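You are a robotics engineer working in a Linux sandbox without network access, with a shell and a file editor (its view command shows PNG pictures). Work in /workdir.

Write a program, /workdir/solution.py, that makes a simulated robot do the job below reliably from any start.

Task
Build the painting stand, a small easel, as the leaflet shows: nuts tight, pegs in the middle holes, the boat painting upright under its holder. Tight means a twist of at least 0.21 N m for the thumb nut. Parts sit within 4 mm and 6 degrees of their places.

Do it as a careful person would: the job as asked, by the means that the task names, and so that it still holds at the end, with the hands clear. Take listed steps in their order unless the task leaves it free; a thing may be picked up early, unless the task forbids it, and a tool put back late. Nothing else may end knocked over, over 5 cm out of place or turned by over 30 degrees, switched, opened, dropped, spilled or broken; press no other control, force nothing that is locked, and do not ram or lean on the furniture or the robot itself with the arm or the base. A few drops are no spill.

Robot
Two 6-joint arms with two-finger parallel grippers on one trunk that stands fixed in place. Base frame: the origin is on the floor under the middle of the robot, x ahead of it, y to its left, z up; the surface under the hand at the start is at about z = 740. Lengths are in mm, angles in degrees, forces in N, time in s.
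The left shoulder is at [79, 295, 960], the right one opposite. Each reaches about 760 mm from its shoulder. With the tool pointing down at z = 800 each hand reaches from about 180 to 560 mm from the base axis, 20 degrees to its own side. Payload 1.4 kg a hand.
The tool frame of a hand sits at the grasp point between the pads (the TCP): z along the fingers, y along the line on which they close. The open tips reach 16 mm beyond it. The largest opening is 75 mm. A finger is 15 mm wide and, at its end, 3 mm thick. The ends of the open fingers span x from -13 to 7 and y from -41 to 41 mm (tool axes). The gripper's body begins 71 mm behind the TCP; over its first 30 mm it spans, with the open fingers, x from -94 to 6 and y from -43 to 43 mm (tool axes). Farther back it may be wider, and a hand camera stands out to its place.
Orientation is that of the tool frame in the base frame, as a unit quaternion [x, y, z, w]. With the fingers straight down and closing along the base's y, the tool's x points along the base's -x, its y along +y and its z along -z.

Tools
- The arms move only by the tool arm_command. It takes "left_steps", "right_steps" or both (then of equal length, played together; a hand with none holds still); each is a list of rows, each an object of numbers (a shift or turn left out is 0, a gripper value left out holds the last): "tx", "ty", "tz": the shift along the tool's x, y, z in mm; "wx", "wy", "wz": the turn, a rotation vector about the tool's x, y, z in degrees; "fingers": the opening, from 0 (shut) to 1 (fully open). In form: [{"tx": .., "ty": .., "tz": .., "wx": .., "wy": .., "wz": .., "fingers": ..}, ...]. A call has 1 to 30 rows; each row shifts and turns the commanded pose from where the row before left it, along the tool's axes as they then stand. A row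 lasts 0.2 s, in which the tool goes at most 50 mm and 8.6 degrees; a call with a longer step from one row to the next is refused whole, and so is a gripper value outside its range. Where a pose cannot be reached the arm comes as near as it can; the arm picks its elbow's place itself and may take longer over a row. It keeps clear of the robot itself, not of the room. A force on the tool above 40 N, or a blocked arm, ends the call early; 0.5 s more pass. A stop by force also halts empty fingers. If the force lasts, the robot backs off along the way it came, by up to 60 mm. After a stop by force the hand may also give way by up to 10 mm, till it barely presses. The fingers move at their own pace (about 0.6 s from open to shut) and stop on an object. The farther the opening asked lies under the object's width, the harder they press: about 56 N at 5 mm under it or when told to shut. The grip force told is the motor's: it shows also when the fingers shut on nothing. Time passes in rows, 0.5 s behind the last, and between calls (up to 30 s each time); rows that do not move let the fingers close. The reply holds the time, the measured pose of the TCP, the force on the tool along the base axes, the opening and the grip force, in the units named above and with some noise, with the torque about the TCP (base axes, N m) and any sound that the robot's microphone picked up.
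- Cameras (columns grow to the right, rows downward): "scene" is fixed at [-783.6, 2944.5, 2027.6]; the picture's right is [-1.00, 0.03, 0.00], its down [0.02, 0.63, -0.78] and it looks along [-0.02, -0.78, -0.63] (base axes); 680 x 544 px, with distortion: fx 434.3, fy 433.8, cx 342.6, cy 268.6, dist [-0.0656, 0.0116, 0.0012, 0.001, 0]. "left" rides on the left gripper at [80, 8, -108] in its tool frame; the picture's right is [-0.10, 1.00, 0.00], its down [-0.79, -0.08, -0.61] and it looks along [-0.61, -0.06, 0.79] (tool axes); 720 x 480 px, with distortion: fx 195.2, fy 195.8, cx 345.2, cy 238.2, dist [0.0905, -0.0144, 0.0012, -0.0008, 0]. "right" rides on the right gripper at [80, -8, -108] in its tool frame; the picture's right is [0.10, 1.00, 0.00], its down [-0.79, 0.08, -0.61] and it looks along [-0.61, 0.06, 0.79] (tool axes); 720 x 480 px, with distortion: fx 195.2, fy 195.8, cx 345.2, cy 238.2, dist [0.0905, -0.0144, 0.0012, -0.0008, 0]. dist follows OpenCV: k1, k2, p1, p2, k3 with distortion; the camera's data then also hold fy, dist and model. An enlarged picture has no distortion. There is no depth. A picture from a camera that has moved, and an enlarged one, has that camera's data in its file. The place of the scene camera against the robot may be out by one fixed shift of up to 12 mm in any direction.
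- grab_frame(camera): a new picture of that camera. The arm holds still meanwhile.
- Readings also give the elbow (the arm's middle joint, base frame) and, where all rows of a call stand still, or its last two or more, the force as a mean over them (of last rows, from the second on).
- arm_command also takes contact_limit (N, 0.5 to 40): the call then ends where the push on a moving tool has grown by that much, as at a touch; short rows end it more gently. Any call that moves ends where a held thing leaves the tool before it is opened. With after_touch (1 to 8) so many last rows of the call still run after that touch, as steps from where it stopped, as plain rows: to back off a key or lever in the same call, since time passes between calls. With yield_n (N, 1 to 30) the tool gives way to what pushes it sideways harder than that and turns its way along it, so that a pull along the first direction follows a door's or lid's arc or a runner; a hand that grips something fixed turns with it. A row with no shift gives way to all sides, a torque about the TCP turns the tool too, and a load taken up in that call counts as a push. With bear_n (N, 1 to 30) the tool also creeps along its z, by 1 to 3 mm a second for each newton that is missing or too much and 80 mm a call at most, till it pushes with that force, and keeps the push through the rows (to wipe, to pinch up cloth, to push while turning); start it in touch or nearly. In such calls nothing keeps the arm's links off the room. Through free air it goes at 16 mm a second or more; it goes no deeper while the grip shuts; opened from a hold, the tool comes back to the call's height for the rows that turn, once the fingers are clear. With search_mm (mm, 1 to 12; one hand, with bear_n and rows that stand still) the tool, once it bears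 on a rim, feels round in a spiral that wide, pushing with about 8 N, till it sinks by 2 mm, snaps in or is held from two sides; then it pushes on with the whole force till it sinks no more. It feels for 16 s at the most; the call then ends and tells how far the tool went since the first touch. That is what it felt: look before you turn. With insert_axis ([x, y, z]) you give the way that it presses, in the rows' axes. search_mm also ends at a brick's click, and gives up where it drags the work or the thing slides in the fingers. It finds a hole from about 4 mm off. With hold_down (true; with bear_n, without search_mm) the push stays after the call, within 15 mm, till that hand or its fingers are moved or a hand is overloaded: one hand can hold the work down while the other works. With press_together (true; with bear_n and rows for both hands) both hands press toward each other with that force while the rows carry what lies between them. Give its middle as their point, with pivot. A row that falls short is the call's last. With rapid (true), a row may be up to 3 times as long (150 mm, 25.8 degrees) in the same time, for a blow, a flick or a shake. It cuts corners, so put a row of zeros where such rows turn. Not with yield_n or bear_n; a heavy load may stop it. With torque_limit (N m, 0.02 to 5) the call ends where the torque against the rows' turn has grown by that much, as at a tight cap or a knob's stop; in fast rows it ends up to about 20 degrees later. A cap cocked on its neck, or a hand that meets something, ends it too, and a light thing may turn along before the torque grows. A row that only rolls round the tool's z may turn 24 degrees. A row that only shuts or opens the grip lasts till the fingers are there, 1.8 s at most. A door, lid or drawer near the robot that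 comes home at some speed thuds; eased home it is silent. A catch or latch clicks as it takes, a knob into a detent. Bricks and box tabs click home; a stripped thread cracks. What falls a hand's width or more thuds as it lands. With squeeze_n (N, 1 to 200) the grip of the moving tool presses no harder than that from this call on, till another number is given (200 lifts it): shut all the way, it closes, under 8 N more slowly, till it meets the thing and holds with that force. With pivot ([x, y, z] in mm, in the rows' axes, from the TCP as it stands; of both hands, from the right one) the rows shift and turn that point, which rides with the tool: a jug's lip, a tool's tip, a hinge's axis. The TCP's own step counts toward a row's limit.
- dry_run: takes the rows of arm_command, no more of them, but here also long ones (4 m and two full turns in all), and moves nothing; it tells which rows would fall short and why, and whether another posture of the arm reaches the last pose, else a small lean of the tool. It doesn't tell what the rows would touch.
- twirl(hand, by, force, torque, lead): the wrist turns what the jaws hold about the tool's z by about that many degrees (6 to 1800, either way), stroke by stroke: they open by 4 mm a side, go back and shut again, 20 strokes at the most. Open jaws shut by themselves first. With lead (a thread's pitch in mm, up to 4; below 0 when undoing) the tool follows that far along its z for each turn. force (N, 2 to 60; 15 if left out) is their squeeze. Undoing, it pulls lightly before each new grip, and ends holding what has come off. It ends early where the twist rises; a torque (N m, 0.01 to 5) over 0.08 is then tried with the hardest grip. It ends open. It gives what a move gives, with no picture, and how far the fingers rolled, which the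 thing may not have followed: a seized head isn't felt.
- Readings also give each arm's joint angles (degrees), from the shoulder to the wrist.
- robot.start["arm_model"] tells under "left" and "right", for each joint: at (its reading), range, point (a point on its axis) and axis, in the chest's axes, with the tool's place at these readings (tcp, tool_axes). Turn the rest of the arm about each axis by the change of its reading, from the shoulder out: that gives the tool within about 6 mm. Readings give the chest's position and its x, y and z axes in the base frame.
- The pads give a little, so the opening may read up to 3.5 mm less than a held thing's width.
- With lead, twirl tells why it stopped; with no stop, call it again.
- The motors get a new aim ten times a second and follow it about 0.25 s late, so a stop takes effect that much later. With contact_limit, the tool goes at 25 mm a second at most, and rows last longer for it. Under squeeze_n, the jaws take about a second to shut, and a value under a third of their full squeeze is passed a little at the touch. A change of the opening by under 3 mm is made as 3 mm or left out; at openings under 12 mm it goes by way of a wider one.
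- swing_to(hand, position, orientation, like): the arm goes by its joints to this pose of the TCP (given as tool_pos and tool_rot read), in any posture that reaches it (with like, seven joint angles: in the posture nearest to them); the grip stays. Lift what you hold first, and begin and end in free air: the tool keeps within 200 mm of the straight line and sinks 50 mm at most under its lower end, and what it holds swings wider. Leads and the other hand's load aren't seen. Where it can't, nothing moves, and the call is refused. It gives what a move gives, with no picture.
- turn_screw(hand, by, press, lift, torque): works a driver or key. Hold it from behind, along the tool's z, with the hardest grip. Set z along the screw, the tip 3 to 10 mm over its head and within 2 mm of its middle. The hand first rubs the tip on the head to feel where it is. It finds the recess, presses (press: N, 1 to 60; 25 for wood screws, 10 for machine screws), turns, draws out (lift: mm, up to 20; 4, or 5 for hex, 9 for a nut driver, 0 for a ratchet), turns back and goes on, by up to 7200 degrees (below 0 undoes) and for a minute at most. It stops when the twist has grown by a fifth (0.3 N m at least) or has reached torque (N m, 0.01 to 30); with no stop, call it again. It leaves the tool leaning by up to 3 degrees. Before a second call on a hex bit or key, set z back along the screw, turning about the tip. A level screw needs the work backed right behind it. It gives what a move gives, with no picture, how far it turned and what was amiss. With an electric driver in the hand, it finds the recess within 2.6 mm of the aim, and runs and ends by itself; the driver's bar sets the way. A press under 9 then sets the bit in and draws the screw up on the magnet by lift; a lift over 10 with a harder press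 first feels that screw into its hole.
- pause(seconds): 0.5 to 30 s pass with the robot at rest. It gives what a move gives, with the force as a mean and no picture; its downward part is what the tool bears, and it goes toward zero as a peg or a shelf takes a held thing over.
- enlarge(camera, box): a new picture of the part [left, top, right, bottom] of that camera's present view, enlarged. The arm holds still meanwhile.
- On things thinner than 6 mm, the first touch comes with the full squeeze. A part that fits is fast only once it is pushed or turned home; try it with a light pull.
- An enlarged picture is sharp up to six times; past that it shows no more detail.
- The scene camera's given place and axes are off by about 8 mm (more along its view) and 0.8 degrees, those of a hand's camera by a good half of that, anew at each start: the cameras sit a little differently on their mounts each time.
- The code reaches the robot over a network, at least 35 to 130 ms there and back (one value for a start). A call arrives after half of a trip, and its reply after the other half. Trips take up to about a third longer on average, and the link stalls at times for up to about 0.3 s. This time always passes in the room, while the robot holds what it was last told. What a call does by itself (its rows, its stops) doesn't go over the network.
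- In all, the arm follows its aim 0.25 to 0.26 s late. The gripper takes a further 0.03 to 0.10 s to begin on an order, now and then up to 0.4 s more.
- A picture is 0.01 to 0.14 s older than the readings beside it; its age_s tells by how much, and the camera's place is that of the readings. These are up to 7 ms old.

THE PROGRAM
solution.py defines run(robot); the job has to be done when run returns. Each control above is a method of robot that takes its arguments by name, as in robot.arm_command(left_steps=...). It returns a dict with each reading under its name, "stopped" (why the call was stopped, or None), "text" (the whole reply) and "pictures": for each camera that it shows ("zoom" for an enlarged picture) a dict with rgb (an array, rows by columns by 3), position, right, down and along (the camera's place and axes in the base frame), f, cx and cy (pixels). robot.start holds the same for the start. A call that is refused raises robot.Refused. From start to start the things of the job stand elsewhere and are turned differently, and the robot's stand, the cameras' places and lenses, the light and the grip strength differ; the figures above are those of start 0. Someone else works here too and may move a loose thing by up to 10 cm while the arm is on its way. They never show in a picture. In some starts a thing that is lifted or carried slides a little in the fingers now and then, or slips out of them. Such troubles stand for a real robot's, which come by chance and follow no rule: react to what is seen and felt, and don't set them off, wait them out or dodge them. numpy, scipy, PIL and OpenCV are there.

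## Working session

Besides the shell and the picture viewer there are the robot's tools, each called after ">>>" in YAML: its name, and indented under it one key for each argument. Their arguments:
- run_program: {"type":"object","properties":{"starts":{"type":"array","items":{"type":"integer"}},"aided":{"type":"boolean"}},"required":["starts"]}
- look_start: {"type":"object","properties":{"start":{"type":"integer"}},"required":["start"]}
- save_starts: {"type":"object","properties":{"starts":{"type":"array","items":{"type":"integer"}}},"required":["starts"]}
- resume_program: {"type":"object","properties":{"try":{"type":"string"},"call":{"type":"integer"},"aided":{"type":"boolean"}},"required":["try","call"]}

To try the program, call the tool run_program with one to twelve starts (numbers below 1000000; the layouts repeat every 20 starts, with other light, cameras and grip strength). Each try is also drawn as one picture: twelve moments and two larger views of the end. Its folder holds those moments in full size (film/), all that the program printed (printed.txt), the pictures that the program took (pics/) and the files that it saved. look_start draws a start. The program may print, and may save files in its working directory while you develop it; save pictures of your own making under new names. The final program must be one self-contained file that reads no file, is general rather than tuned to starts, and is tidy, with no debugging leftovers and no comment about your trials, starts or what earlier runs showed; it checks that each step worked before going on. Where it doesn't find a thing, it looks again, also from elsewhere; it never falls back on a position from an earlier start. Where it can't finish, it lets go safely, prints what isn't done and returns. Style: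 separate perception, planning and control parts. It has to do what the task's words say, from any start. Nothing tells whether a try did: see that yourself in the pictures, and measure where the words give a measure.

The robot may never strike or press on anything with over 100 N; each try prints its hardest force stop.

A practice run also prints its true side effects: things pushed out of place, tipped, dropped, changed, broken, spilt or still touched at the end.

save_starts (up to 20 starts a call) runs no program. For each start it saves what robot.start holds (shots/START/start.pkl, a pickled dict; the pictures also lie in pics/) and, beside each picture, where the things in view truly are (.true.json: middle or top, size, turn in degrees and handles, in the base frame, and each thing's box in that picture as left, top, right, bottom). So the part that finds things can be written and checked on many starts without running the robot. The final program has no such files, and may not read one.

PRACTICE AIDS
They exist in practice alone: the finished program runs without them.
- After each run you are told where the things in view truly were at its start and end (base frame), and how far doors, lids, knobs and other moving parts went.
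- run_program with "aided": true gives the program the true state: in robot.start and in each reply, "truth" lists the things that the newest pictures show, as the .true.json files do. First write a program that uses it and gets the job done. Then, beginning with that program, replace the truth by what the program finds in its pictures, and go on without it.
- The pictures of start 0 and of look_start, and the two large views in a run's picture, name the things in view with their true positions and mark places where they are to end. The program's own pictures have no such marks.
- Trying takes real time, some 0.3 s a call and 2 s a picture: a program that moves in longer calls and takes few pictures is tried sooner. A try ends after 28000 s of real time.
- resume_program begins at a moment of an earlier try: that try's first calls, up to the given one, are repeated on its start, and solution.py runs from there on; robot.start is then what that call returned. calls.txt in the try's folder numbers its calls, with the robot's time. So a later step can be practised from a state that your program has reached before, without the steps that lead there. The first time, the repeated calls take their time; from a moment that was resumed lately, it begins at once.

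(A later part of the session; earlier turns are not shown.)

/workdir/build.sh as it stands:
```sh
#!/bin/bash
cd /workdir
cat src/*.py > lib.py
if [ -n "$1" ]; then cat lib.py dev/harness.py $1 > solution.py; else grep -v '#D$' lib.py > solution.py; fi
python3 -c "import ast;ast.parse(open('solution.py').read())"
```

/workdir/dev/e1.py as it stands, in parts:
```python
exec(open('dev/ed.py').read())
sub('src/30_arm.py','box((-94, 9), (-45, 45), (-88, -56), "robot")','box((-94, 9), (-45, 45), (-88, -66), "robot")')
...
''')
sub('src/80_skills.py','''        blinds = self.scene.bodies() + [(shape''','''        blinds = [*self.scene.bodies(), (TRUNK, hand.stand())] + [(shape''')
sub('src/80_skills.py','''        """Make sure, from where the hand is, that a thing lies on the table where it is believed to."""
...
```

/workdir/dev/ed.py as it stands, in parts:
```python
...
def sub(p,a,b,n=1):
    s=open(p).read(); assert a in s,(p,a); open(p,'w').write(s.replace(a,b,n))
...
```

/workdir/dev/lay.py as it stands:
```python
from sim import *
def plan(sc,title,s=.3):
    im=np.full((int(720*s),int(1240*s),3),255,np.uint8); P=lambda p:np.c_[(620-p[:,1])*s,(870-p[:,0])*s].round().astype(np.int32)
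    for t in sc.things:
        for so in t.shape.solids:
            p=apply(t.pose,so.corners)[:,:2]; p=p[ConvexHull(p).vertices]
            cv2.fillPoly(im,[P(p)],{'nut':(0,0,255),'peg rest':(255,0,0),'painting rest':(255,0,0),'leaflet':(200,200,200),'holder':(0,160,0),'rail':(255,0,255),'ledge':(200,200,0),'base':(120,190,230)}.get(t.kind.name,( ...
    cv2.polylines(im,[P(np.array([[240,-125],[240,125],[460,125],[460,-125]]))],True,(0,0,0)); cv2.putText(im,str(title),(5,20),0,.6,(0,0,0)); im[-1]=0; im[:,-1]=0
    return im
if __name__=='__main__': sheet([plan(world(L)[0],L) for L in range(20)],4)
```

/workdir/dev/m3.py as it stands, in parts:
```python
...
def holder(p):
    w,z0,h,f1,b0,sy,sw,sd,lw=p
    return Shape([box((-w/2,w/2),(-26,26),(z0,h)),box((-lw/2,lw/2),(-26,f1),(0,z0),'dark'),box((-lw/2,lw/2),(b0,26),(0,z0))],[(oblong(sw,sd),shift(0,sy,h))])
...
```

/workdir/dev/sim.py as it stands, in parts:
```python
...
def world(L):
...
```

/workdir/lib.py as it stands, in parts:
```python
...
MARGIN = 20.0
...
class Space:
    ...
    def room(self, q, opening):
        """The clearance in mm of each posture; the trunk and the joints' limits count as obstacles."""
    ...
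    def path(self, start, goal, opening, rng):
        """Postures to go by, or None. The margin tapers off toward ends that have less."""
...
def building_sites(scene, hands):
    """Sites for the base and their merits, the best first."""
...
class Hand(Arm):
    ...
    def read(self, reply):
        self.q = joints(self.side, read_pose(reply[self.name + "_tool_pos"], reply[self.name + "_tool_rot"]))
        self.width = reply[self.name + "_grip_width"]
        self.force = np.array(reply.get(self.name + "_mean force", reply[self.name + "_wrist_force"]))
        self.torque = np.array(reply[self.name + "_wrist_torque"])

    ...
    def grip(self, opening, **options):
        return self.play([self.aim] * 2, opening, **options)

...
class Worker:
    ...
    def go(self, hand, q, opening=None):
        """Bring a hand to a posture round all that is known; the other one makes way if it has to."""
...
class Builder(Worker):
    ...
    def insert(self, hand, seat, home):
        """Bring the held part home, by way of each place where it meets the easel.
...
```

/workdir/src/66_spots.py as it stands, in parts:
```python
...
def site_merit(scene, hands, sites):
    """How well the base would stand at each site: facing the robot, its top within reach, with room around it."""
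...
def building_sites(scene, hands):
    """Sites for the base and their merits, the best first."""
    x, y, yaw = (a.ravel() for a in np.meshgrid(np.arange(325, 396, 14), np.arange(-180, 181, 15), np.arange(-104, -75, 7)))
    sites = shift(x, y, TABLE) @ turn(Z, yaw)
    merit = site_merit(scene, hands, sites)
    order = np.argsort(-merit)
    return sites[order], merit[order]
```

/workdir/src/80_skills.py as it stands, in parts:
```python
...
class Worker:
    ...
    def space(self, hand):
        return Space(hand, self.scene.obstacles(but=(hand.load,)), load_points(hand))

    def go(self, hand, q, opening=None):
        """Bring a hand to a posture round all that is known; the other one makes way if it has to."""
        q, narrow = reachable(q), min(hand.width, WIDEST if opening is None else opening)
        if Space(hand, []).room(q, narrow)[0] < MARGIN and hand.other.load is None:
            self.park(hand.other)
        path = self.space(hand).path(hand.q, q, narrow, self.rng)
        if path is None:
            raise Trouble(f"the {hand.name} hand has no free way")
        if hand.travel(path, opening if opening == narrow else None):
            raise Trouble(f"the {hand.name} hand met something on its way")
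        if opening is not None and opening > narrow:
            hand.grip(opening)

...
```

```bash
cd /workdir && cat src/60_plan.py src/62_grasp.py
```

```text
# =============================================================================
# Planning: free postures, paths and viewpoints
# =============================================================================

NO_LOAD = np.zeros((0, 3))
MARGIN = 20.0
PARKED = ((270, 400, 1000), 8, 0)


def stance(hand, position, yaw, pitch):
    """The posture for a tool pose that is given for the left hand, mirrored for the right one."""
    return joints(hand.side, tool_pose(np.multiply(position, (1, hand.side, 1)), hand.side * yaw, pitch))


def load_points(hand):
    return apply(hand.load.place.pose, hand.load.shape.points) if hand.load else NO_LOAD


def raised(tool, mm):
    return shift(z=mm) @ tool


def backed(tool, mm):
    """The tool drawn back, half along itself and half upward."""
    way = Z - tool[..., :3, 2]
    return shift(*np.moveaxis(way * mm / np.linalg.norm(way, axis=-1, keepdims=True), -1, 0)) @ tool


class Space:
    """The room that one hand has among some (shape, pose) bodies. The other arm counts both where it is and
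    where it is bound for; in a plan for later it is parked, with room to come out and watch."""

    def __init__(self, hand, bodies, load=NO_LOAD, later=False):
        self.hand, self.load, other = hand, load, hand.other
        self.bodies = [(shape, inv(pose)) for shape, pose in bodies]
        centres, radii = balls(other.frames(np.array([stance(other, *PARKED)] if later else [other.q, *other.bound])), other.width)
        self.other = np.vstack(centres), np.tile(radii + 15 * later, len(centres))

    def room(self, q, opening):
        """The clearance in mm of each posture; the trunk and the joints' limits count as obstacles."""
        q = np.reshape(q, (-1, 6))
        room = 5 * (leeway(q) - 1)
        for part in np.array_split(np.flatnonzero(room > -30), len(q) // 300 + 1):
            if len(part):
                room[part] = np.minimum(room[part], self.gaps(q[part], np.broadcast_to(opening, len(q))[part]))
        return room

    def gaps(self, q, opening):
        centres, radii = balls(self.hand.frames(q), opening, self.load)
        wide = radii + np.where(radii > 20, 3, 0)
        gaps = centres[..., 2] - TABLE
        for shape, back in self.bodies:
            gaps = np.minimum(gaps, shape.distance(apply(back, centres), wide + MARGIN + 15))
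        gaps = [gaps - wide]
        read = balls(links(self.hand.side, q), opening, self.load)[0][:, ARM_BALLS:]
        gaps.append(4 * (TRUNK.distance(read, radii[ARM_BALLS:] + 10) - radii[ARM_BALLS:]))
        if len(self.load):
            gaps.append(apart(centres[:, -len(self.load):], 0, centres[:, :ARM_BALLS], radii[:ARM_BALLS]))
        gaps.append(apart(centres, np.where(radii > 0, radii + 20, 0), *self.other))
        return np.hstack(gaps).min(1)

    def allows(self, tools, opening):
        """The least clearance along each list of true tool poses."""
        q = self.hand.solve(tools)
        room = (5 * (leeway(q) - 1)).min(0)
        for postures in q:
            alive = room > 0
            room[alive] = np.minimum(room[alive], self.room(postures[alive], np.broadcast_to(opening, len(room))[alive]))
        return room

    def path(self, start, goal, opening, rng):
        """Postures to go by, or None. The margin tapers off toward ends that have less."""
        ends = self.hand.tool(np.array([start, goal]))
        least = self.room([start, goal], opening) - 1.5

        def free(q, margin):
            away = np.linalg.norm(self.hand.tool(q)[:, None, :3] - ends[:, :3], axis=2) @ (50, 0, 50, 1)
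            return self.room(q, opening) >= np.minimum(margin, (least + 0.006 * margin * away).min(1))

        for margin in (MARGIN, MARGIN / 2):
            route = connect(start, goal, functools.partial(free, margin=margin), rng)
            if route is not None:
                return route
        return None

    def viewpoints(self, points, toward=Z, distance=230.0, blinds=(), unlike=()):
        """Postures from which the hand's camera sees these points past the (shape, pose) blinds,
        best first: from about this way and distance, and from other ways than those in unlike."""
        hand, middle = self.hand, points.mean(0)
        yaw, pitch, roll, far, dip = (a.ravel() for a in np.meshgrid(
            np.arange(-90, 91, 12), np.arange(-12, 85, 12), (-80, -40, 0, 40, 80), distance * np.array([0.85, 1.1, 1.45, 1.9]), (8, 20)))
        turned = tool_pose((0, 0, 0), yaw, pitch, roll)
        rays = (turned @ turn(Y, -dip))[:, :3, 2]
        eyes = middle - rays * far[:, None]
        q = hand.solve(shift(*(eyes - apply(turned, hand.mount()[:3, 3])).T) @ turned)
        merit = -rays @ unit(toward) - np.abs(np.log(far / distance)) - np.abs(q - hand.q) @ REACHES / 6000 - np.abs(roll) / 800
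        for way in unlike:
            merit -= 5 * np.clip(-rays @ way - 0.72, 0, 1)
        order = np.flatnonzero(leeway(q) > 5)
        order = order[np.argsort(-merit[order])]
        clear = (k for part in np.array_split(order, len(order) // 400 + 1) for k in part[self.room(q[part], hand.width) > MARGIN])
        order = np.array(list(itertools.islice(clear, 100)), int)
        for k in order:
            sights = points - eyes[k]
            free = (1 - trace(blinds, eyes[k], sights)[0]) * np.linalg.norm(sights, axis=1) < 4
            lines = eyes[k] + sights[:, None] * np.linspace(0.2, 0.9, 8)[:, None]
            free &= apart(lines, 0, self.other[0][:BODY_BALLS], self.other[1][:BODY_BALLS]).min(1) > -5
            merit[k] += 2.5 * free.mean()
        return q[order[np.argsort(-merit[order])]]


def passable(a, b, free):
    count = int(np.abs(b - a) @ REACHES / 12) + 3
    way = np.linspace(a, b, count)[1:-1]
    return free(way[count // 16::count // 8 + 1]).all() and free(way).all()


def connect(start, goal, free, rng, rounds=120):
    """Grow branches of free postures from both ends till two of them meet; then cut the corners."""
    trees, fresh = ([[start]], [[goal]]), [[start]]
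    for k in range(rounds):
        here, there = trees[k % 2], trees[1 - k % 2]
        tips = np.array([branch[-1] for branch in there])
        lengths = np.abs(np.array([branch[-1] for branch in fresh or here])[:, None] - tips) @ REACHES
        for i in np.argsort(lengths.min(1))[:3]:
            route = (fresh or here)[i] + there[lengths[i].argmin()][::-1]
            if passable((fresh or here)[i][-1], tips[lengths[i].argmin()], free):
                return shortened(route[::-1] if k % 2 else route, free)
        aims = start + rng.uniform(-0.1, 1.1, (24, 1)) * (goal - start)
        aims += (rng.normal(size=(24, 6)) * (22, 22, 22, 25, 20, 25) - (0, 14, 0, 0, 0, 0)) * rng.uniform(0.3, 2, (24, 1))
        stems = np.linalg.norm((aims[:, None] - tips) * REACHES, axis=2).argmin(1)
        ways = aims - tips[stems]
        ways *= 12 / (np.abs(ways) @ REACHES)[:, None]
        shoots = tips[stems, None] + ways[:, None] * np.arange(1, 17)[:, None]
        grown = np.cumprod(free(shoots.reshape(-1, 6)).reshape(len(aims), -1), axis=1).sum(1)
        fresh = [there[stem] + [shoot[n * 3 // 4]] for stem, shoot, n in zip(stems, shoots, grown) if n > 1]
        there.extend(fresh)
    return None


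def shortened(route, free):
    """The postures of a route after its first, without those that can be left out."""
    if len(route) == 1:
        return []
    k = next((k for k in range(len(route) - 1, 1, -1) if passable(route[0], route[k], free)), 1)
    return [route[k], *shortened(route[k:], free)]


def apart(centres, radii, others, their_radii):
    """How far each ball stays from the nearest of the others."""
    squares = ((centres ** 2).sum(-1)[..., None] + (others ** 2).sum(-1)[..., None, :]
               - 2 * centres @ np.swapaxes(others, -1, -2))
    return (np.sqrt(np.maximum(squares, 0)) - their_radii).min(-1) - radii


# =============================================================================
# Planning: grasps, and the way of a part to its place
# =============================================================================

def pinches(axis, width, points, merit=0.0, depths=(3, 7, 10, 12.5), at=np.eye(4), step=10):
    """Rows (tool pose in the part's frame, width, merit): the jaws close along the axis and
    have one of the points this far beyond the TCP; the fingers may come from any side."""
    square = frame(np.roll(axis, 1), axis) @ turn(X, 90)
    return [(at @ shift(*point) @ square @ turn(Y, angle) @ flip @ shift(-PAD[0], 0, -depth), width,
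             merit - 0.35 * abs(depth - 5) - 0.03 * k)
            for k, point in enumerate(points) for angle in np.arange(0, 360, step) for flip in ROUND[::6] for depth in depths]


def along(axis, places, through=(0, 0, 0)):
    return [np.add(through, place * axis) for place in places]


def grazes(shape, tool, width):
    """Whether the fingers touch more of a part than what they close on."""
    return (shape.distance(apply(tool, FINGER_BALLS[:, :3] + width / 2 * Y)) < FINGER_BALLS[:, 3] - 0.5).any()


@functools.lru_cache(maxsize=None)
def grasps(kind):
    """All ways to hold a part: (tool poses in its frame, widths, merits)."""
    rows = {
        "base": lambda: pinches(Y, 40.4, along(X, (0, -25, 25), -16 * Z), depths=(4,), at=BEAM),
        "upright": lambda: [row for z in (110, 90, 130, 150, 172) for axis, width, merit in ((X, 24, 0), (Y, 18, -4))
                            for row in pinches(axis, width, [z * Z], merit - abs(z - 105) / 25)],
        "mast": lambda: pinches(X, 30, along(Z, (235, 260, 285, 200, 155))) + pinches(Y, 12, along(Z, (260, 155)), -4),
        "rail": lambda: pinches(Y, 24, along(X, (0, 45), 9.5 * Z), depths=(7, 10, 11.5, 13)) + pinches(Z, 14, along(X, (0, 45), 7 * Z), -4),
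        "ledge": lambda: (pinches(Y, 5, along(X, (0, -45, 45, -80, 80), (0, -19.5, 26)), depths=(11, 12.5))
                          + pinches(Y, 44, along(X, (0, -45, 45), 14 * Z), 3)),
        "painting": lambda: pinches(Y, 16, [(x, 0, z) for z in (166, 145, 120, 90) for x in (-50, 50)] + [(0, 0, 166)], depths=(5,)),
        "holder": lambda: pinches(X, 56, along(Y, (-8, -17, 2), 15 * Z), step=5) + pinches(Y, 52, [15 * Z], step=5),
        "peg": lambda: ([row for row in pinches(X, 20, along(Z, (2, 4)), depths=(7, 10, 12))    # short of the ribs of its rest
                         if apply(row[0], FINGER_ENDS)[:, 2].max() < 10.5]
                        + [row for row in pinches(X, 12.2, along(Z, (24, 32)), -2) if not grazes(PEG, shift(z=-3) @ row[0], 12.2)]),
        "nut": lambda: [row for yaw in (0, 10, 20) for z, merit, depths in ((9.5, 0, (10, 12.5)), (11.3, -2.5, (12.5,)))
                        for row in pinches(X, 28, [z * Z], merit, depths, turn(Z, yaw), step=47 / 6)],
    }[kind.name]()
    rows = [(same @ tool, width, merit) for same in kind.alike[:6] for tool, width, merit in rows]
    return tuple(np.array(column, float) for column in zip(*rows))


def spread(width):
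    """How far the jaws open to pass round a thing of this width."""
    return np.minimum(width + 15, WIDEST)


def comfort(tools, hand):
    """A merit for how far the joints stay from their limits."""
    return 1.5 * np.log(np.clip(leeway(hand.solve(tools)), 1, 22) / 5)


class Goal:
    """Poses at which a part may be let go, the shift from there to where its way in begins,
    by how much it is turned on its way in, and what speaks against either hand."""

    def __init__(self, poses, entry=40 * Z, merits=0.0, twist=0, handicaps=()):
        self.poses, self.entry, self.twist = np.reshape(poses, (-1, 4, 4)), np.asarray(entry, float), twist
        self.merits, self.handicaps = np.broadcast_to(merits, len(self.poses)), dict(handicaps)

    def merit(self, space, tools, widths):
        """For each grasp: how well it suits the best of the poses, and which that is."""
        ends = (self.poses[:, None] @ tools).reshape(-1, 4, 4)
        shares = np.linspace(0, 1, int(np.linalg.norm(self.entry) / 45) + 2)
        widths = np.tile(widths, len(self.poses))
        room = space.allows(np.array([ends, backed(ends, 20), backed(ends, 45)]), np.minimum(widths + 9, WIDEST))
        turned = [(self.poses[:, None] @ turn(Z, angle) @ tools).reshape(-1, 4, 4) for angle in range(0, self.twist + 1, 30)]
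        way = np.array(turned[1:] + [shift(*self.entry * share) @ turned[-1] for share in shares[1:]])
        alive = room > 0
        room[alive] = np.minimum(room[alive], space.allows(way[:, alive], widths[alive]))
        merit = np.where(room > 1, np.minimum(room, 8) * 0.5 + comfort(np.array([ends, *way]), space.hand).min(0), -np.inf)
        merit = merit.reshape(len(self.poses), -1) + self.merits[:, None] - self.handicaps.get(space.hand, 0)
        return merit.max(0), merit.argmax(0)


class Move:
    """One hand takes a thing and brings it to a pose, its goal or a stop on the way. In the thing's
    frame, pick is the tool as it comes to it, opened this far, and tool as it holds it."""

    def __init__(self, merit=-np.inf, thing=None, hand=None, pick=None, tool=None, width=0, opening=0, pose=None, last=False):
        self.merit, self.thing, self.hand, self.pose, self.last = merit, thing, hand, pose, last
        self.pick, self.tool, self.width, self.opening = pick, tool, width, opening


def best_of(moves):
    return max(moves, key=lambda move: move.merit, default=Move())


class Router:
    """Plans how a thing that lies on the table gets to a goal. Given a cost for that, it may be taken
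    askew; so may the painting in its slot, which the closing jaws then turn, rest and all."""

    def __init__(self, scene, hands, thing, more=(), skew_cost=0):
        self.thing, self.hands = thing, hands
        self.others = [*scene.bodies(but=(thing,)), *more]
        self.spaces = {hand: Space(hand, self.others, later=True) for hand in hands}
        self.tools, self.widths, self.merits = grasps(thing.kind)
        for width, way in thing.missed:
            self.merits = self.merits - 5 * ((self.widths == width) & ((thing.pose @ self.tools)[:, :3, 2] @ way > 0.95))
        self.every = np.ones(len(self.tools), bool)
        self.first = {}
        skew_cost = 1 / 40 if thing.height and thing.raised else skew_cost
        skews = np.array([0, -8, 8, -15, 15, -21, 21, -25, 25, -28, 28] if skew_cost else [0])
        for hand in hands:
            merit = np.array([self.takes(hand, thing.pose, self.every, skew) - skew_cost * skew ** 2 for skew in skews])
            self.first[hand] = merit.max(0) + self.merits, skews[merit.argmax(0)]

    def askew(self, among, skew):
        """These grasps turned about the upright through their pads, and how far the jaws must open."""
        tools = self.tools[among]
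        return about(shift(*apply(tools, PAD).T), turn(Z, skew)) @ tools, spread(self.widths[among] + max(2 * abs(skew), self.thing.berth))

    def takes(self, hand, pose, among, skew=0):
        """How well each grasp among some takes the thing from this pose, or sets it down there."""
        merit = np.full(len(self.tools), -np.inf)
        among = among & ((pose @ self.tools)[:, 2, 2] < 0.2)
        if among.any():
            tools, openings = self.askew(among, skew)
            tools = pose @ tools
            space = Space(hand, self.others + [(self.thing.shape, pose)], later=True)
            room = space.allows(np.array([tools, backed(tools, 20), backed(tools, 45), raised(tools, 45)]), openings)
            alive = room > 1
            room[alive] = np.minimum(room[alive], self.spaces[hand].allows(tools[None, alive], self.widths[among][alive] - 3) - 1)
            merit[among] = np.where(room > 1, np.minimum(room, 5) - 2 + comfort(tools, hand) - tools[:, 2, 2] * 2, -np.inf)
        return merit

    def ends(self, hand, goal, among):
        merit, which = np.full(len(self.tools), -np.inf), np.zeros(len(self.tools), int)
        if among.any():
            merit[among], which[among] = goal.merit(self.spaces[hand], self.tools[among], self.widths[among])
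        return merit, which

    def ease(self):
        """The merit of the best way to take the thing at all."""
        return max(merit.max() for merit, _ in self.first.values())

    def usable(self, hand):
        return np.isfinite(self.first[hand][0])

    def move(self, hand, merit, poses, last):
        """The best move, given each grasp's merit and pose at the far end."""
        first, skews = self.first[hand]
        k = (merit + first).argmax()
        (pick,), (opening,) = self.askew([k], skews[k])
        return Move(merit[k] + first[k], self.thing, hand, pick, self.tools[k], self.widths[k], opening,
                    np.broadcast_to(poses, self.tools.shape)[k], last)

    def direct(self, goal):
        ends = {hand: self.ends(hand, goal, self.usable(hand)) for hand in self.hands}
        return best_of(self.move(hand, merit, goal.poses[which], True) for hand, (merit, which) in ends.items())

    def stop(self, pose):
        return best_of(self.move(hand, self.takes(hand, pose, self.usable(hand)), pose, False) for hand in self.hands)

    def by_way_of(self, goal, stops):
        """The best move to one of the (pose, merit) stops from which the goal can be reached."""
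        best = Move()
        if np.isfinite(self.ease()):
            last = {hand: self.ends(hand, goal, self.every)[0] + self.merits for hand in self.hands}
            for pose, worth in stops:
                onward = max((self.takes(hand, pose, np.isfinite(last[hand])) + last[hand]).max() for hand in self.hands)
                if onward + worth > best.merit:
                    move = self.stop(pose)
                    move.merit = min(move.merit, onward) + worth + 0.1 * min(max(move.merit, onward), 20) - 2
                    best = best_of((best, move))
        return best


def next_move(scene, hands, things, goal):
    """The best move toward a goal with any of these things; its merit is -inf if there is none."""
    routers = [Router(scene, hands, thing) for thing in things]
    move = best_of(router.direct(goal) for router in routers)
    if move.merit > 0:
        return move
    for spacing in (110, 45):
        hop = best_of(router.by_way_of(goal, stops_for(scene, router.thing, spacing=spacing)) for router in routers)
        if np.isfinite(max(hop.merit, move.merit)):
            break
    return hop if hop.merit > move.merit + 5 else move


def move_aside(scene, hands, thing, site):
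    """The best move that takes a thing off a building site, turning it as little as can be."""
    router = Router(scene, hands, thing)
    stops = [(pose, worth - np.dot(gap(thing.pose, pose), (0.005, 0.02 * (thing.kind.name != "nut"))))
             for pose, worth in stops_for(scene, thing, taken=[(BASE, site)])]
    moves = ((router.stop(pose), worth) for pose, worth in sorted(stops, key=lambda stop: -stop[1]))
    moves = itertools.islice(((move, worth) for move, worth in moves if np.isfinite(move.merit)), 8)
    return max(moves, key=lambda each: each[0].merit + 2 * each[1], default=(Move(), 0))[0]


def rake(router, hand, way):
    """The best move that sets the shut fingers down close behind a flat thing, to push it this way."""
    thing = router.thing
    pitch, roll, far = (a.ravel() for a in np.meshgrid(np.arange(0, 56, 5), (-90, 0, 90), np.arange(20, 38, 2)))
    tips = np.r_[thing.middle[:2], TABLE + 5.5] - np.outer(far, unit(way))
    tools = shift(*tips.T) @ tool_pose((0, 0, 0), heading(-way), pitch, roll) @ shift(z=-16)
    space = Space(hand, router.others + [(thing.shape, thing.pose)], later=True)
    room = space.allows(np.array([tools, backed(tools, 20), backed(tools, 45)]), 0)
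    merit = np.where((room > 1) & (np.ptp(thing.corners[:, 2]) < 20), np.minimum(room, 5) - pitch / 10 - far / 10, -np.inf)
    tool = inv(thing.pose) @ tools[merit.argmax()]
    return Move(merit.max(), thing, hand, tool, tool)


def drags(scene, hands, thing):
    """The best way to move a thing along the table toward where it is easier to take: (move, shift), or None.
    It is pinched askew, which may turn it or not; where not even that can be done, it is raked."""
    router, best, most = Router(scene, hands, thing, skew_cost=1 / 150), None, -np.inf
    for hand, way in itertools.product(hands, 60 * turn(Z, np.arange(0, 360, 15))[:, :3, 0]):
        move = router.move(hand, np.zeros(len(router.tools)), thing.pose, False) if np.isfinite(router.ease()) else rake(router, hand, way)
        tools = shift(*np.outer(way, (0.5, 1))) @ thing.pose @ move.pick
        clear = np.minimum(*(elbow_room(scene, thing, tools @ inv(grasp)) for grasp in (move.pick, move.tool)))
        merit = 3 * move.merit + min(clear[-1], 60) / 2 - np.linalg.norm(np.abs((thing.middle + way)[:2]) - (390, 270))
        if merit > most and clear.min() > 3:
            if router.spaces[hand].allows(np.array([*tools, backed(tools[-1], 45)])[:, None], move.opening)[0] > 1:
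                best, most = (move, way), merit
    return best


def poke(scene, hands, face):
    """The best way to set the shut fingertips on the origin of a pose, to push along its z: (hand, tool), or None."""
    way = face[:3, 2]
    yaw, pitch, roll = (a.ravel() for a in np.meshgrid(np.arange(-45, 46, 15), np.arange(30, 81, 10), np.arange(-90, 91, 30)))
    tools = tool_pose((0, 0, 0), heading(way) + yaw, pitch, roll)
    ends = apply(tools, FINGER_ENDS)
    tips = np.einsum("ij,ijk->ik", softmax(ends @ way, axis=1), ends)
    tools = shift(*(face[:3, 3] - tips).T) @ tools
    merits = []
    for hand in hands:
        room = Space(hand, scene.bodies(), later=True).allows(np.array([shift(*-way * mm) @ tools for mm in (7, 20, 40)]), 0)
        merits.append(np.where(room > 2, np.minimum(room, 6) + comfort(tools, hand) + 8 * tools[:, :3, 2] @ way, -np.inf))
    side, k = np.unravel_index(np.argmax(merits), np.shape(merits))
    return (hands[side], tools[k]) if np.isfinite(merits[side][k]) else None


def strokes(space, nut):
    """Tool poses that turn a nut at this pose as far clockwise as the arm allows in one grip."""
    angles, best = np.arange(360, -361, -7.5), []
    for tilt in (10, 16, 22, 28, 34):
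        tools = nut @ turn(Z, angles) @ shift(z=6.5) @ turn(Y, -tilt) @ DOWN @ shift(-1, 0, -15)
        fine = (space.allows(tools[None], 40) > 1.5) & (leeway(space.hand.solve(tools)) > 5)
        runs = [list(run) for good, run in itertools.groupby(range(len(angles)), fine.__getitem__) if good]
        longest = max(runs, key=len, default=[])
        spare = max(len(longest) - 21, 0)
        longest = longest[spare // 2:][:21]
        if len(longest) > len(best) + 1:
            best = tools[longest]
    return best
```

```bash
cd /workdir && python3 - <<'E'
exec(open('dev/ed.py').read())
sub('src/66_spots.py',"""    merit = site_merit(scene, hands, sites)
    order""","""    merit = np.concatenate([site_merit(scene, hands, part) for part in np.array_split(sites, 25)])
    order""")
sub('src/80_skills.py','''        """Bring a hand to a posture round all that is known; the other one makes way if it has to."""
        q, narrow''','''        """Bring a hand to a posture round all that is known; the other one makes way if it has to.
        The fingers open before they set out, unless they are hemmed in there."""
        if opening is not None and opening > hand.width + 3 and self.space(hand).room(hand.q, opening)[0] > MARGIN / 2:
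            hand.grip(opening)
        q, narrow''')
E
sed -n 24,42p src/80_skills.py; cat dev/ed.py; cat dev/harness.py; cat dev/t12.py; cat src/10_geometry.py | head -40
```

```text
        return Space(hand, self.scene.obstacles(but=(hand.load,)), load_points(hand))

    def go(self, hand, q, opening=None):
        """Bring a hand to a posture round all that is known; the other one makes way if it has to.
        The fingers open before they set out, unless they are hemmed in there."""
        if opening is not None and opening > hand.width + 3 and self.space(hand).room(hand.q, opening)[0] > MARGIN / 2:
            hand.grip(opening)
        q, narrow = reachable(q), min(hand.width, WIDEST if opening is None else opening)
        if Space(hand, []).room(q, narrow)[0] < MARGIN and hand.other.load is None:
            self.park(hand.other)
        path = self.space(hand).path(hand.q, q, narrow, self.rng)
        if path is None:
            raise Trouble(f"the {hand.name} hand has no free way")
        if hand.travel(path, opening if opening == narrow else None):
            raise Trouble(f"the {hand.name} hand met something on its way")
        if opening is not None and opening > narrow:
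            hand.grip(opening)

    def park(self, hand):
import os; os.chdir('/workdir')
def sub(p,a,b,n=1):
    s=open(p).read(); assert a in s,(p,a); open(p,'w').write(s.replace(a,b,n))
def cut(p,a,b,new):
    s=open(p).read(); i=s.index(a); j=s.index(b,i) if b else len(s); open(p,'w').write(s[:i]+new+s[j:])


# ---------------------------------------------------------------- dev harness
import pickle, glob, time, os, io
np.set_printoptions(precision=1, suppress=True, linewidth=170)
_G = globals()
class Proxy:
    def __init__(s, robot):
        s._r, s.n, s.start, s.Refused, s.t, s.truth, s.last = robot, 0, robot.start, robot.Refused, robot.start.get('time_s'), None, None
    def __getattr__(s, name):
        def call(**k):
            s.n += 1
            r = getattr(s._r, name)(**k); s.last = r
            s.t = r.get('time_s', s.t)
            if r.get('truth'): s.truth = r['truth']
            if r.get('stopped'): print(f'  [{s.n}] stopped:', str(r['stopped'])[:160])
            return r
        return call
def _ids():
    d = {id(v): ('g', k) for k, v in _G.items() if (isinstance(v, type) and v.__module__ == Proxy.__module__) or isinstance(v, Shape)}
    d.update({id(v): ('k', k) for k, v in KINDS.items()}); d.update({id(v): ('s', k) for k, v in SEATS.items()})
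    return d
def dump(obj, f):
    ids = _ids()
    class P(pickle.Pickler):
        def persistent_id(s, o): return ('r', 0) if type(o) is Proxy else ids.get(id(o))
    with open(f, 'wb') as h: P(h).dump(obj)
def undump(f, robot=None):
    class U(pickle.Unpickler):
        def persistent_load(s, p): return robot if p[0] == 'r' else {'g': _G, 'k': KINDS, 's': SEATS}[p[0]][p[1]]
    with open(f, 'rb') as h: return U(h).load()
def cp(w, name):
    r = w.robot.pause(seconds=0.5)
    dump((w, w.robot.n, name), f"cp_{r['time_s']:.1f}_{r['left_tool_pos'][0]:.1f}.pkl"); print(f'CP {name} call={w.robot.n} t={r["time_s"]:.0f}')
def resume(robot):
    R = Proxy(robot)
    if not R.start.get('time_s'): return R, None, None
    def key(f):
        t, x = map(float, os.path.basename(f)[3:-4].split('_'))
        return (round(abs(t - R.start['time_s']) / 1.5) + round(abs(x - R.start['left_tool_pos'][0]) / 3), -os.path.getmtime(f))
    f = min(glob.glob("/workdir/runs/*/cp_*.pkl"), key=key); print('resume', f[14:], key(f)[0])
    w, R.n, name = undump(f, R)
    for h in w.hands: h.read(R.start); h.slipped = False; h.bound = ()
    return R, w, name
def overlay(shot, items, f):
    im = np.ascontiguousarray(shot.rgb[..., ::-1]).copy()
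    for (shape, pose, others), c in zip(items, ((0, 255, 0), (255, 0, 255), (255, 255, 0))):
        o = Outline(shot, shape, pose, others)
        for p, t in zip(o.pixels, o.along):
            cv2.line(im, tuple(((p - t * 1.2) * 16).astype(int)), tuple(((p + t * 1.2) * 16).astype(int)), c, 1, cv2.LINE_AA, 4)
    cv2.imwrite(f, im)
VERB = [1]; _k = [0]
_fit = Scene.fit; _sight = Scene.sight; _upd = Estimator.update; LOG = []
def _f(s, shot, thing, *a):
    f = _fit(s, shot, thing, *a); _fs.append((thing, thing.place.pose_in(shot), f)); return f
_fs = []; _sur = [0]
def _u(e, shot, fits):
    _sur[0] = _upd(e, shot, fits); return _sur[0]
def _s(s, shot, *things, **k):
    _fs.clear(); _sur[0] = -1; shot.refresh(); cam = shot.pose; ok = _sight(s, shot, *things, **k)
    if VERB[0]:
        _k[0] += 1; o = f"  s{_k[0]} {shot.arm.name[0]}"; items = []
        for thing, before, f in _fs:
            d = to_step(inv(before @ shift(*thing.shape.middle)) @ f.pose @ shift(*thing.shape.middle))
            o += f" {thing.kind.name}{'*' if thing.place.carrier else ''} {f.found:.2f}/{f.count} {d}"
            items.append((thing.shape, shot.pose @ inv(cam) @ f.pose, shot.robot + [(o.shape, o.place.pose_in(shot)) for o in s.things if o is not thing]))
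        print(o, f'x{_sur[0]:.0f}', '' if ok else 'NO'); overlay(shot, items, f's{_k[0]}.jpg')
    return ok
Scene.fit, Scene.sight, Estimator.update = _f, _s, _u
_agree = Chart.score
def _sc(s, *a):
    v = _agree(s, *a)
    if VERB[0] and v < 0.75: print(f'  colours {v:.2f}')
    return v
Chart.score = _sc
def quiet(fn):
    def f(*a, **k):
        v = VERB[0]; VERB[0] = 0
        try: return fn(*a, **k)
        finally: VERB[0] = v
    return f
Worker.survey = quiet(Worker.survey)
_take = Worker.take
def _t(w, move):
    thing = move.thing; T = thing.pose @ move.pick
    print(f'[{w.robot.n}] take {thing.kind.name} {move.hand.name} m={move.merit:.1f} last={move.last} at {T[:3,3].round()} z={(T[:3,2]*10).round()} w={move.width} skew={gap(move.pick,move.tool)[1]:.0f}')
    _take(w, move)
    if VERB[0]: print('  width', move.hand.width)
Worker.take = _t
def _tell(cls, name):
    fn = getattr(cls, name)
    def f(w, *a, **k):
        print(f'[{w.robot.n}] {name}', *[x.kind.name + str(x.middle.round()) for x in a if isinstance(x, Thing)]); return fn(w, *a, **k)
    setattr(cls, name, f)
for _n in ('search', 'drag', 'put_away'): _tell(Worker, _n)
_tell(Scene, "hunt") if 0 else 0
_hunt = Scene.hunt
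def _h(s, t, *a):
    r = _hunt(s, t, *a); print("hunt", t.kind.name, r); return r
Scene.hunt = _h
_play = Hand.play
def _p(h, *a, **k):
    r = _play(h, *a, **k)
    with open('lead.txt', 'a') as f: print(h.side, *h.q.round(2), *(h.aim - h.q).round(2), *h.force, *h.torque, int('left_mean force' in h.robot.last), file=f)
    return r
Hand.play = _p
import traceback
def tell(R, w, n):
    T = R.grab_frame(camera='scene').get('truth') or []
    ups = sorted([np.array(t['centre'], float) for t in T if t['name'].endswith('upright')], key=lambda c: -c[1])
    if len(ups) < 2: return print('TRUE', n, '?')
    x = unit((ups[1] - ups[0]) * (1, 1, 0)); F = frame(x, Z, (ups[0] + ups[1]) / 2) @ turn(X, -8) @ shift(0, 0.5, -(105.5 - 40))
    print('TRUE', n, *[f"{t['name'].split()[-1][:3]} {apply(inv(F), np.array(t['centre'], float)).round().astype(int)} {t['tilt']}" for t in sorted(T, key=lambda t: t['name'])
                       if t['centre'][2] > 800 and t['name'].split()[-1] in ('peg', 'ledge', 'painting', 'holder') and (n == 'holder' or t['centre'][2] < 900)])
def job(robot, skip=(), loud=(), until=None, verb=1):
    R, w, name = resume(robot)
    w = w or Builder(R)
    steps = [("survey", w.survey), ("base", w.set_up), ("gather", w.gather), *((n, functools.partial(w.fit, s)) for n, s in SEATS.items())]
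    steps[-2:-2] = [(f"{side} press", functools.partial(w.press_home, SEATS[f"{side} peg"])) for side in SIDES]
    if name: steps = steps[[n for n, _ in steps].index(name) + 1:]
    for n, step in steps:
        if n in skip: continue
        VERB[0] = 2 if n in loud else verb
        if not persist(w, step, w.recover, 7): print('NOT DONE', n); break
        if n == 'survey': print([(t.kind.name, *t.middle[:2].round().astype(int).tolist()) for t in w.scene.things], 'lost', [t.kind.name for t in w.scene.lost]) if verb else 0
        cp(w, n)
        if R.start.get('truth') and n.split()[-1] in ('peg', 'ledge', 'press', 'painting', 'holder'): tell(R, w, n)
        if n == until: return
    else: print('BUILT')
    persist(w, w.stand_back, lambda: None, 3)
def run(robot):
    import sys, contextlib
    buf = open('log.txt', 'w')
    try:
        with contextlib.redirect_stdout(buf): job(robot, loud=list(SEATS))
    finally:
        buf.close()
        print(''.join(l[:150].rstrip()+'\n' for l in open('log.txt') if l.startswith(('Trouble', 'NOT', 'BUILT', 'TRUE ledge', 'TRUE right press', 'TRUE holder', 'A peg'))))
import functools
import itertools
import math

import cv2
import numpy as np
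from scipy import ndimage
from scipy.linalg import block_diag
from scipy.spatial import ConvexHull
from scipy.spatial.transform import Rotation
from scipy.special import softmax

# =============================================================================
# Geometry: poses are 4 x 4 matrices, lengths are in mm and angles in degrees
# =============================================================================

X, Y, Z = np.eye(3)


def unit(v):
    return np.asarray(v, float) / np.linalg.norm(v)


def cross_matrix(v):
    return np.array([[0, -v[2], v[1]], [v[2], 0, -v[0]], [-v[1], v[0], 0]])


def shift(x=0.0, y=0.0, z=0.0):
    """A shift; arrays give a stack of poses, here and in what follows."""
    T = np.zeros(np.broadcast(x, y, z).shape + (4, 4)) + np.eye(4)
    T[..., 0, 3], T[..., 1, 3], T[..., 2, 3] = x, y, z
    return T


def turn(axis, degrees):
    K = np.zeros((4, 4))
    K[:3, :3] = cross_matrix(unit(axis))
    angle = np.radians(degrees)[..., None, None]
    return np.eye(4) + np.sin(angle) * K + (1 - np.cos(angle)) * (K @ K)
```

```bash
cd /workdir && cat src/20_kit.py src/64_steps.py && sed -n 1,30p src/30_arm.py && cat dev/p2.py | head -40
```

```text
# =============================================================================
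# The kit. A part's x is the easel's width, its -y the front and its z is up.
# =============================================================================

TABLE = 740.0
BEAM = shift(0, -9.3, 65.4) @ turn(X, -8)        # the top of the base's beam; the easel's own axes
FRONT = turn(X, 90)                              # a face that looks to the front
DOWN = turn(Y, 180)
SPAN, SOCKET_DEPTH = 100.0, 40.0


def stick(width, depth, levels):
    """A bar along z; levels are (z, how much narrower it is there on each side)."""
    return Solid(np.vstack([oblong(width - 2 * less, depth - 2 * less) + z * Z for z, less in levels]))


def both(solid):
    return [solid, Solid(solid.corners * (-1, 1, 1), solid.tone)]


BASE = Shape(
    [*both(box((85, 115), (-110, 110), (3, 19.7))),
     box((-85, 85), (-102.9, -75.2), (6, 16.8), "dark"), box((-85, 85), (70.2, 100.5), (5.1, 16.4)),
     box((-125, 125), (-20.2, 20.2), (-51.5, 0), at=BEAM)],
    [(oblong(24, 18), BEAM @ shift(-SPAN, -0.5)), (oblong(24, 18), BEAM @ shift(SPAN, -0.5)),
     (oblong(30, 12), BEAM @ shift(0, -0.5))])
UPRIGHT = Shape([stick(24, 18, [(0, 1.5), (2.5, 0), (190, 0)]), rod(2.9, (190, 211), "steel", 12)],
                [(ring(4.1, 12), turn(Z, face) @ shift(0, -9, z) @ FRONT) for z in (50, 75, 100) for face in (0, 180)])
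RAIL = Shape([box((-118, 118), (-12, 12), (0, 14))],
             [(ring(4.7, 12), shift(x, 0, 14)) for x in (-SPAN, SPAN)] + [(oblong(30.5, 13.6), shift(z=14))])
NUT = Shape([rod(14, (4, 14), "brass", 20), rod(8, (0, 4), "brass", 12)], [(ring(3, 12), shift(z=14))])
MAST = Shape([stick(30, 12, [(0, 3), (6, 0), (304, 0), (310, 3)])])
PEG = Shape([rod(10, (0, 11.6)), rod(6.1, (11.6, 58)), rod(4.1, (58, 75), sides=12)])
LEDGE = Shape([box((-125, 125), (-22, 22), (8, 20)), box((-125, 125), (-22, -17), (20, 29), "dark"),
               box((-125, 125), (-5.8, -1), (20, 23.7)),
               *both(box((81.7, 92.8), (-21, 14.7), (0, 8))), *both(box((107.5, 119), (-21, 14.7), (0, 8)))])
PAINTING = Shape([box((-65, 65), (-8, 8), (0, 180), "canvas")])
HOLDER = Shape([box((-28, 28), (-26, 26), (7, 22.6)), box((-28, 28), (-26, -21), (0, 7), "dark"),
                box((-28, 28), (21, 26), (0, 7))], [(oblong(31, 12.6), shift(0, 11, 22.6))])
PEG_REST = Shape([box((-50, 50), (-18, 18), (0, 11.5), "dark"),
                  *(rib for x in (21.4, 36.6) for rib in both(box((x, x + 3), (-18, 18), (11.5, 17.8), "dark")))])
PAINTING_REST = Shape([box((-50, 50), (-40, 40), (0, 5.5), "dark"),
                       *(box((-50, 50), (9.5 * s, 20.5 * s), (5.5, 30), "dark") for s in (-1, 1))])
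LEAFLET = Shape([Solid([(x, y, z) for x in (-210, 210) for y, z in ((-96, 0), (38, 265), (96, 0))], "paper")])

LYING = turn(X, -90)                             # the length along y, the front up
ROUND = [turn(Z, angle) for angle in range(0, 360, 30)]
RACKED = [shift(x, -32.3, 18) @ LYING for x in (-30.5, 30.5)]


class Kind:
    """A sort of part: its shape, the turns in which it can rest on the table, the poses that bring
    it onto itself, how high the first of those turns have it on a stand, and where that may be under it."""

    def __init__(self, name, shape, turns=(np.eye(4),), alike=(np.eye(4),), raised=(), stands=()):
        self.name, self.shape, self.alike, self.raised, self.stands = name, shape, list(alike), len(raised), stands
        self.rests = []
        for turned, height in itertools.zip_longest(turns, raised, fillvalue=0):
            corners = apply(turned, shape.corners)
            self.rests.append(shift(*height * Z - corners.min(0) - np.ptp(corners, axis=0) * (0.5, 0.5, 0)) @ turned)

    def period(self, rest):
        """After what turn on the table it looks the same again."""
        turns = [about(rest, same) for same in self.alike]
        return min(round(heading(T[:3, 0])) % 360 or 360 for T in turns if T[2, 2] > 0.99)


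def lying(*rolls):
    return [LYING @ turn(Z, roll) for roll in rolls]


KINDS = {kind.name: kind for kind in (
    Kind("base", BASE),
    Kind("leaflet", LEAFLET),
    Kind("painting", PAINTING, [np.eye(4)] * 2, raised=[6], stands=[np.eye(4)]),
    Kind("painting rest", PAINTING_REST, alike=ROUND[::6]),
    Kind("mast", MAST, lying(0, 90), [a @ b for a in ROUND[::6] for b in (np.eye(4), shift(z=310) @ DOWN)]),
    Kind("ledge", LEDGE, [turn(X, angle) for angle in (0, 90, -90, 193)]),
    Kind("rail", RAIL, [turn(X, 0), turn(X, 90)], ROUND[::6]),
    Kind("upright", UPRIGHT, lying(0, 90), ROUND[::6]),
    Kind("holder", HOLDER, [turn(X, 0), DOWN, turn(X, 90), turn(X, -90), turn(Y, 90), turn(Y, -90)]),
    Kind("peg rack", PEG_REST.joined(PEG, RACKED[0]).joined(PEG, RACKED[1])),
    Kind("peg rest", PEG_REST, alike=ROUND[::6]),
    Kind("peg", PEG, [LYING, turn(X, -101), turn(X, -95.3)], ROUND, [8, 8], [shift(x, -7) for x in (-30.5, 30.5)]),
    Kind("nut", NUT, [turn(X, 0), DOWN], ROUND))}


# =============================================================================
# Planning: where each part belongs, in the easel's own axes
# =============================================================================

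class Seat:
    """A part's place on the easel. It goes in against the way, pushed with up to force. The points in
    tips lead; they meet the easel when the part is still as far out as depths tells. A loose part is only
    laid on, coming from the front. A part that is screwed on gets its first twist as it comes, and stays
    out by what the thread has yet to draw. Once let go, a part may sag."""

    def __init__(self, kind, pose, way, tips, depths, force, loose=False, leans=(0,), twist=0, thread=0.0, sag=np.eye(4)):
        self.kind, self.pose, self.way = KINDS[kind], BEAM @ pose, BEAM[:3, :3] @ way
        self.tips, self.depths, self.force = apply(self.pose, np.reshape(tips, (-1, 3))), depths, force
        self.loose, self.leans, self.twist, self.thread, self.sag = loose, leans, twist, thread, sag
        self.slack = 6.5 if loose or twist else 9.5   # mm that it may seem to be aside when it is in
        self.entry = self.way * (depths[0] + 12) - 12 * loose * BEAM[:3, 1]

    def goal(self, easel, handicaps):
        poses = [easel @ self.pose @ turn(X, lean) @ same for lean in self.leans for same in self.kind.alike]
        merits = np.repeat(-0.1 * np.abs(self.leans), len(self.kind.alike))
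        return Goal(poses, easel[:3, :3] @ self.entry, merits, self.twist, handicaps)

    def out(self, mm):
        return shift(*self.way * mm)


UPRIGHT_TOP = 190 - SOCKET_DEPTH
HOLE = 75 - SOCKET_DEPTH
ENDS = [(-SPAN, 0, 0), (SPAN, 0, 0)]
DROOP = about(BEAM @ shift(0, -9.5, HOLE), turn(X, 3))      # the pegs have play in their holes
SIDES = {"left": -SPAN, "right": SPAN}
SEATS = {
    **{f"{side} upright": Seat("upright", shift(x, -0.5, -SOCKET_DEPTH), Z, (0, 0, 0), [SOCKET_DEPTH], 6) for side, x in SIDES.items()},
    "rail": Seat("rail", shift(0, -0.5, UPRIGHT_TOP), Z, ENDS, [21], 5),
    **{f"{side} nut": Seat("nut", shift(x, -0.5, UPRIGHT_TOP + 14), Z, (0, 0, 0), [7], 4, twist=60, thread=5.7) for side, x in SIDES.items()},
    "mast": Seat("mast", shift(0, -0.5, -SOCKET_DEPTH), Z, (0, 0, 0), [UPRIGHT_TOP + 14 + SOCKET_DEPTH, SOCKET_DEPTH], 6),
    **{f"{side} peg": Seat("peg", shift(x, -67.5, HOLE) @ LYING, -Y, 75 * Z, [17], 4, sag=DROOP) for side, x in SIDES.items()},
    "ledge": Seat("ledge", shift(0, -32.5, HOLE - 1.9), Z, ENDS, [12], 3, loose=True, leans=(0, 4, 8), sag=DROOP),
    "painting": Seat("painting", shift(0, -20.5, HOLE + 18.1), Z, [(-65, 0, 0), (65, 0, 0)], [9], 3, loose=True),
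    "holder": Seat("holder", shift(0, -11.5, HOLE + 191.1), Z, (0, 11, 7), [37], 4)}


# =============================================================================
# The robot's build
# =============================================================================

SIDE = {"left": 1, "right": -1}
LIMITS = np.array([[-148, -88, 26, -88, 2, -118], [173, 118, 175, 88, 178, 118]], float)
UPPER_ARM, FOREARM, WRIST, HAND = 264.0, (245.0, 60.0), 74.0, (44.0, 166.3)
REACHES = np.array([8.0, 8, 7, 4.5, 4, 3])        # mm that the hand moves for a degree of each joint
WIDEST = 75.0
PAD = np.array([-1.0, 0.0, 8.0])                 # the middle of the pads, in the tool frame
FINGER_ENDS = np.array([(7.0, 0, 16), (-5, 0, 16)])
TRUNK = Shape([box((-300, 162), (-440, 440), (790, 859), "robot"), box((-80, 60), (-60, 60), (859, 1800), "robot"),
               *(box((15, 108), (y - 45, y + 45), (859, 1000), "robot") for y in (-300, 300))])

# Balls (x, y, z, radius) that cover the upper arm, forearm, wrist, palm, gripper and one finger.
LINK_BALLS = [np.array(balls, float) for balls in (
    [(0, 0, 150, 48), (0, 0, 210, 48), (0, 0, 264, 54)],
    [(x, 0, 60, 44) for x in (35, 90, 140, 190)] + [(245, 0, 60, 50)],
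    [(0, 0, -35, 40), (50, 0, -25, 40), (62, 0, -74, 42)],
    [(0, 0, 0, 40)],
    [(x, y, -82, 22) for x in (-78, -55, -33, -10) for y in (-27, 0, 27)]
    + [(-44, 0, -110, 35), (-44, 0, -138, 35), (10, 0, -124, 22), (45, 0, -124, 24), (86, 0, -121, 30)])]
ARM_BALLS, BODY_BALLS = 8, sum(map(len, LINK_BALLS))
FINGER_BALLS = np.array([
    (5.5, 1.2, 14.5, 1.5), (1, 1.2, 14.5, 1.5), (-4, 1.2, 14.5, 1.5), (5, 2, 7, 2), (-3, 2, 7, 2), (-10, 2, 7, 2),
    (4, 2.5, -2, 3), (-7, 2.5, -2, 3), (-17, 2.5, -2, 3), (3, 4, -12, 4), (-11, 4, -12, 4), (-25, 4, -13, 4),
    (0, 7, -25, 7), (-20, 7, -25, 7), (-40, 7, -27, 7), (-4, 11, -41, 11), (-30, 11, -41, 11), (-57, 11, -43, 11),
    (-7, 15, -57, 15), (-32, 15, -57, 15), (-57, 15, -57, 15), (-83, 15, -58, 14)])
from sim import *
from lay import plan
for L in map(int,sys.argv[1:]):
    sc,H=world(L); e=sc.named('base')[0]; t0=time.time()
    if L==5: sc.add(Thing(KINDS['nut'],shift(666,8,TABLE),doubt(1,1)))
    sc.table_rim=np.array([[-1,0,130.],[1,0,-880],[0,1,-700],[0,-1,-700]])
    def do(things,goal):
        o=''
        for k in range(5):
            m=next_move(sc,H,things,goal)
            if not np.isfinite(m.merit):
                t=things[0]; d=drags(sc,H,t)
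                if d is None: return o+'FAIL',t,None
                o+=f'DRAG{d[1][:2].round()}{d[0].hand.name}{d[0].merit:.0f}@{gap(d[0].pick,d[0].tool)[1]:.0f}w{d[0].width}{d[0].tool[:3,3].round()}{(t.pose@d[0].pick)[:3,2].round(1)}'; t.place.pose=shift(*d[1])@t.pose; continue
            sk=gap(m.pick,m.tool)[1]
            o+=f"{m.hand.name[0]}{m.merit:.0f}"+(f'@{sk:.0f}' if sk>1 else '')
            m.thing.place.pose=m.pose
            if m.last: return o,m.thing,m
            o+='>'; things=[m.thing]
        return o+'FAIL',things[0],None
    S,me=building_sites(sc,H); s=S[0]; o=''
    for t in sc.things:
        if t is not e and in_the_way(sc,H,t,s):
            m=move_aside(sc,H,t,s); o+=f'[{t.kind.name}:{m.merit:.0f}]'
            if m.pose is not None: t.place.pose=m.pose
    r,_,m=do([e],Goal(s)); o+=r
    fr=[(seat.kind.shape,e.pose@seat.pose) for seat in SEATS.values()]
    for t in [t for t in sc.things if t.kind.name in ('nut','holder')]:
        ea=Router(sc,H,t,fr).ease()
        if ea<4:
            o+=f' <{t.kind.name} {ea:.1f}'
            if ea<.5:
                m=move_aside(sc,H,t,e.pose); o+=f':{m.merit:.0f}'
                if not np.isfinite(m.merit):
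                    p=sc.named('painting')[0]; m=move_aside(sc,H,p,e.pose); p.place.pose=m.pose; o+=f' P{m.merit:.0f}@{gap(m.pick,m.tool)[1]:.0f}{p.middle.round()}{heading(p.pose[:3,0]):.0f}'
                    m=move_aside(sc,H,t,e.pose); o+=f':{m.merit:.0f}'
                if np.isfinite(m.merit): t.place.pose=m.pose; o+=str(t.middle.round())
            o+='>'
    for name,seat in SEATS.items():
        r,t,m=do(sc.named(seat.kind.name),seat.goal(e.pose,{h:20*(seat.twist and len(strokes(Space(h,[(e.shape,e.pose)],later=True),e.pose@seat.pose@shift(z=1)))<12) for h in H}))
```

```bash
cd /workdir && python3 - <<'E'
p='src/10_geometry.py'
s=open(p).read()
head='''"""Build the painting stand from its kit.

Perception  The parts' shapes are fitted to edges in the hand cameras' pictures. One estimator
            holds the poses of all things together with the errors of arms and cameras.
Planning    Grasps, stops on the way, free paths and viewpoints are chosen from that estimate.
Control     Each part is taken, aimed by sight, pushed in gently and looked at once it is let go.
            A step that fails is tried again after a fresh look; what stays undone is printed.

The order is the leaflet's: uprights, rail, thumb nuts, mast, pegs, ledge, painting, holder.
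"""

'''
open(p,'w').write(head+s)
E
./build.sh dev/t12.py && cat > /tmp/mem.py <<'E'
import sys,resource,time
sys.path.insert(0,'/workdir/dev'); import os; os.chdir('/workdir/dev')
from sim import *
sc,H=world(5); t=time.time(); building_sites(sc,H); print(time.time()-t, resource.getrusage(0).ru_maxrss/1e3)
E
OMP_NUM_THREADS=1 python3 /tmp/mem.py; free -m
```

```text
2.2851200103759766 115.228
               total        used        free      shared  buff/cache   available
Mem:            3984         394        3305          13         530        3590
Swap:              0           0           0
```

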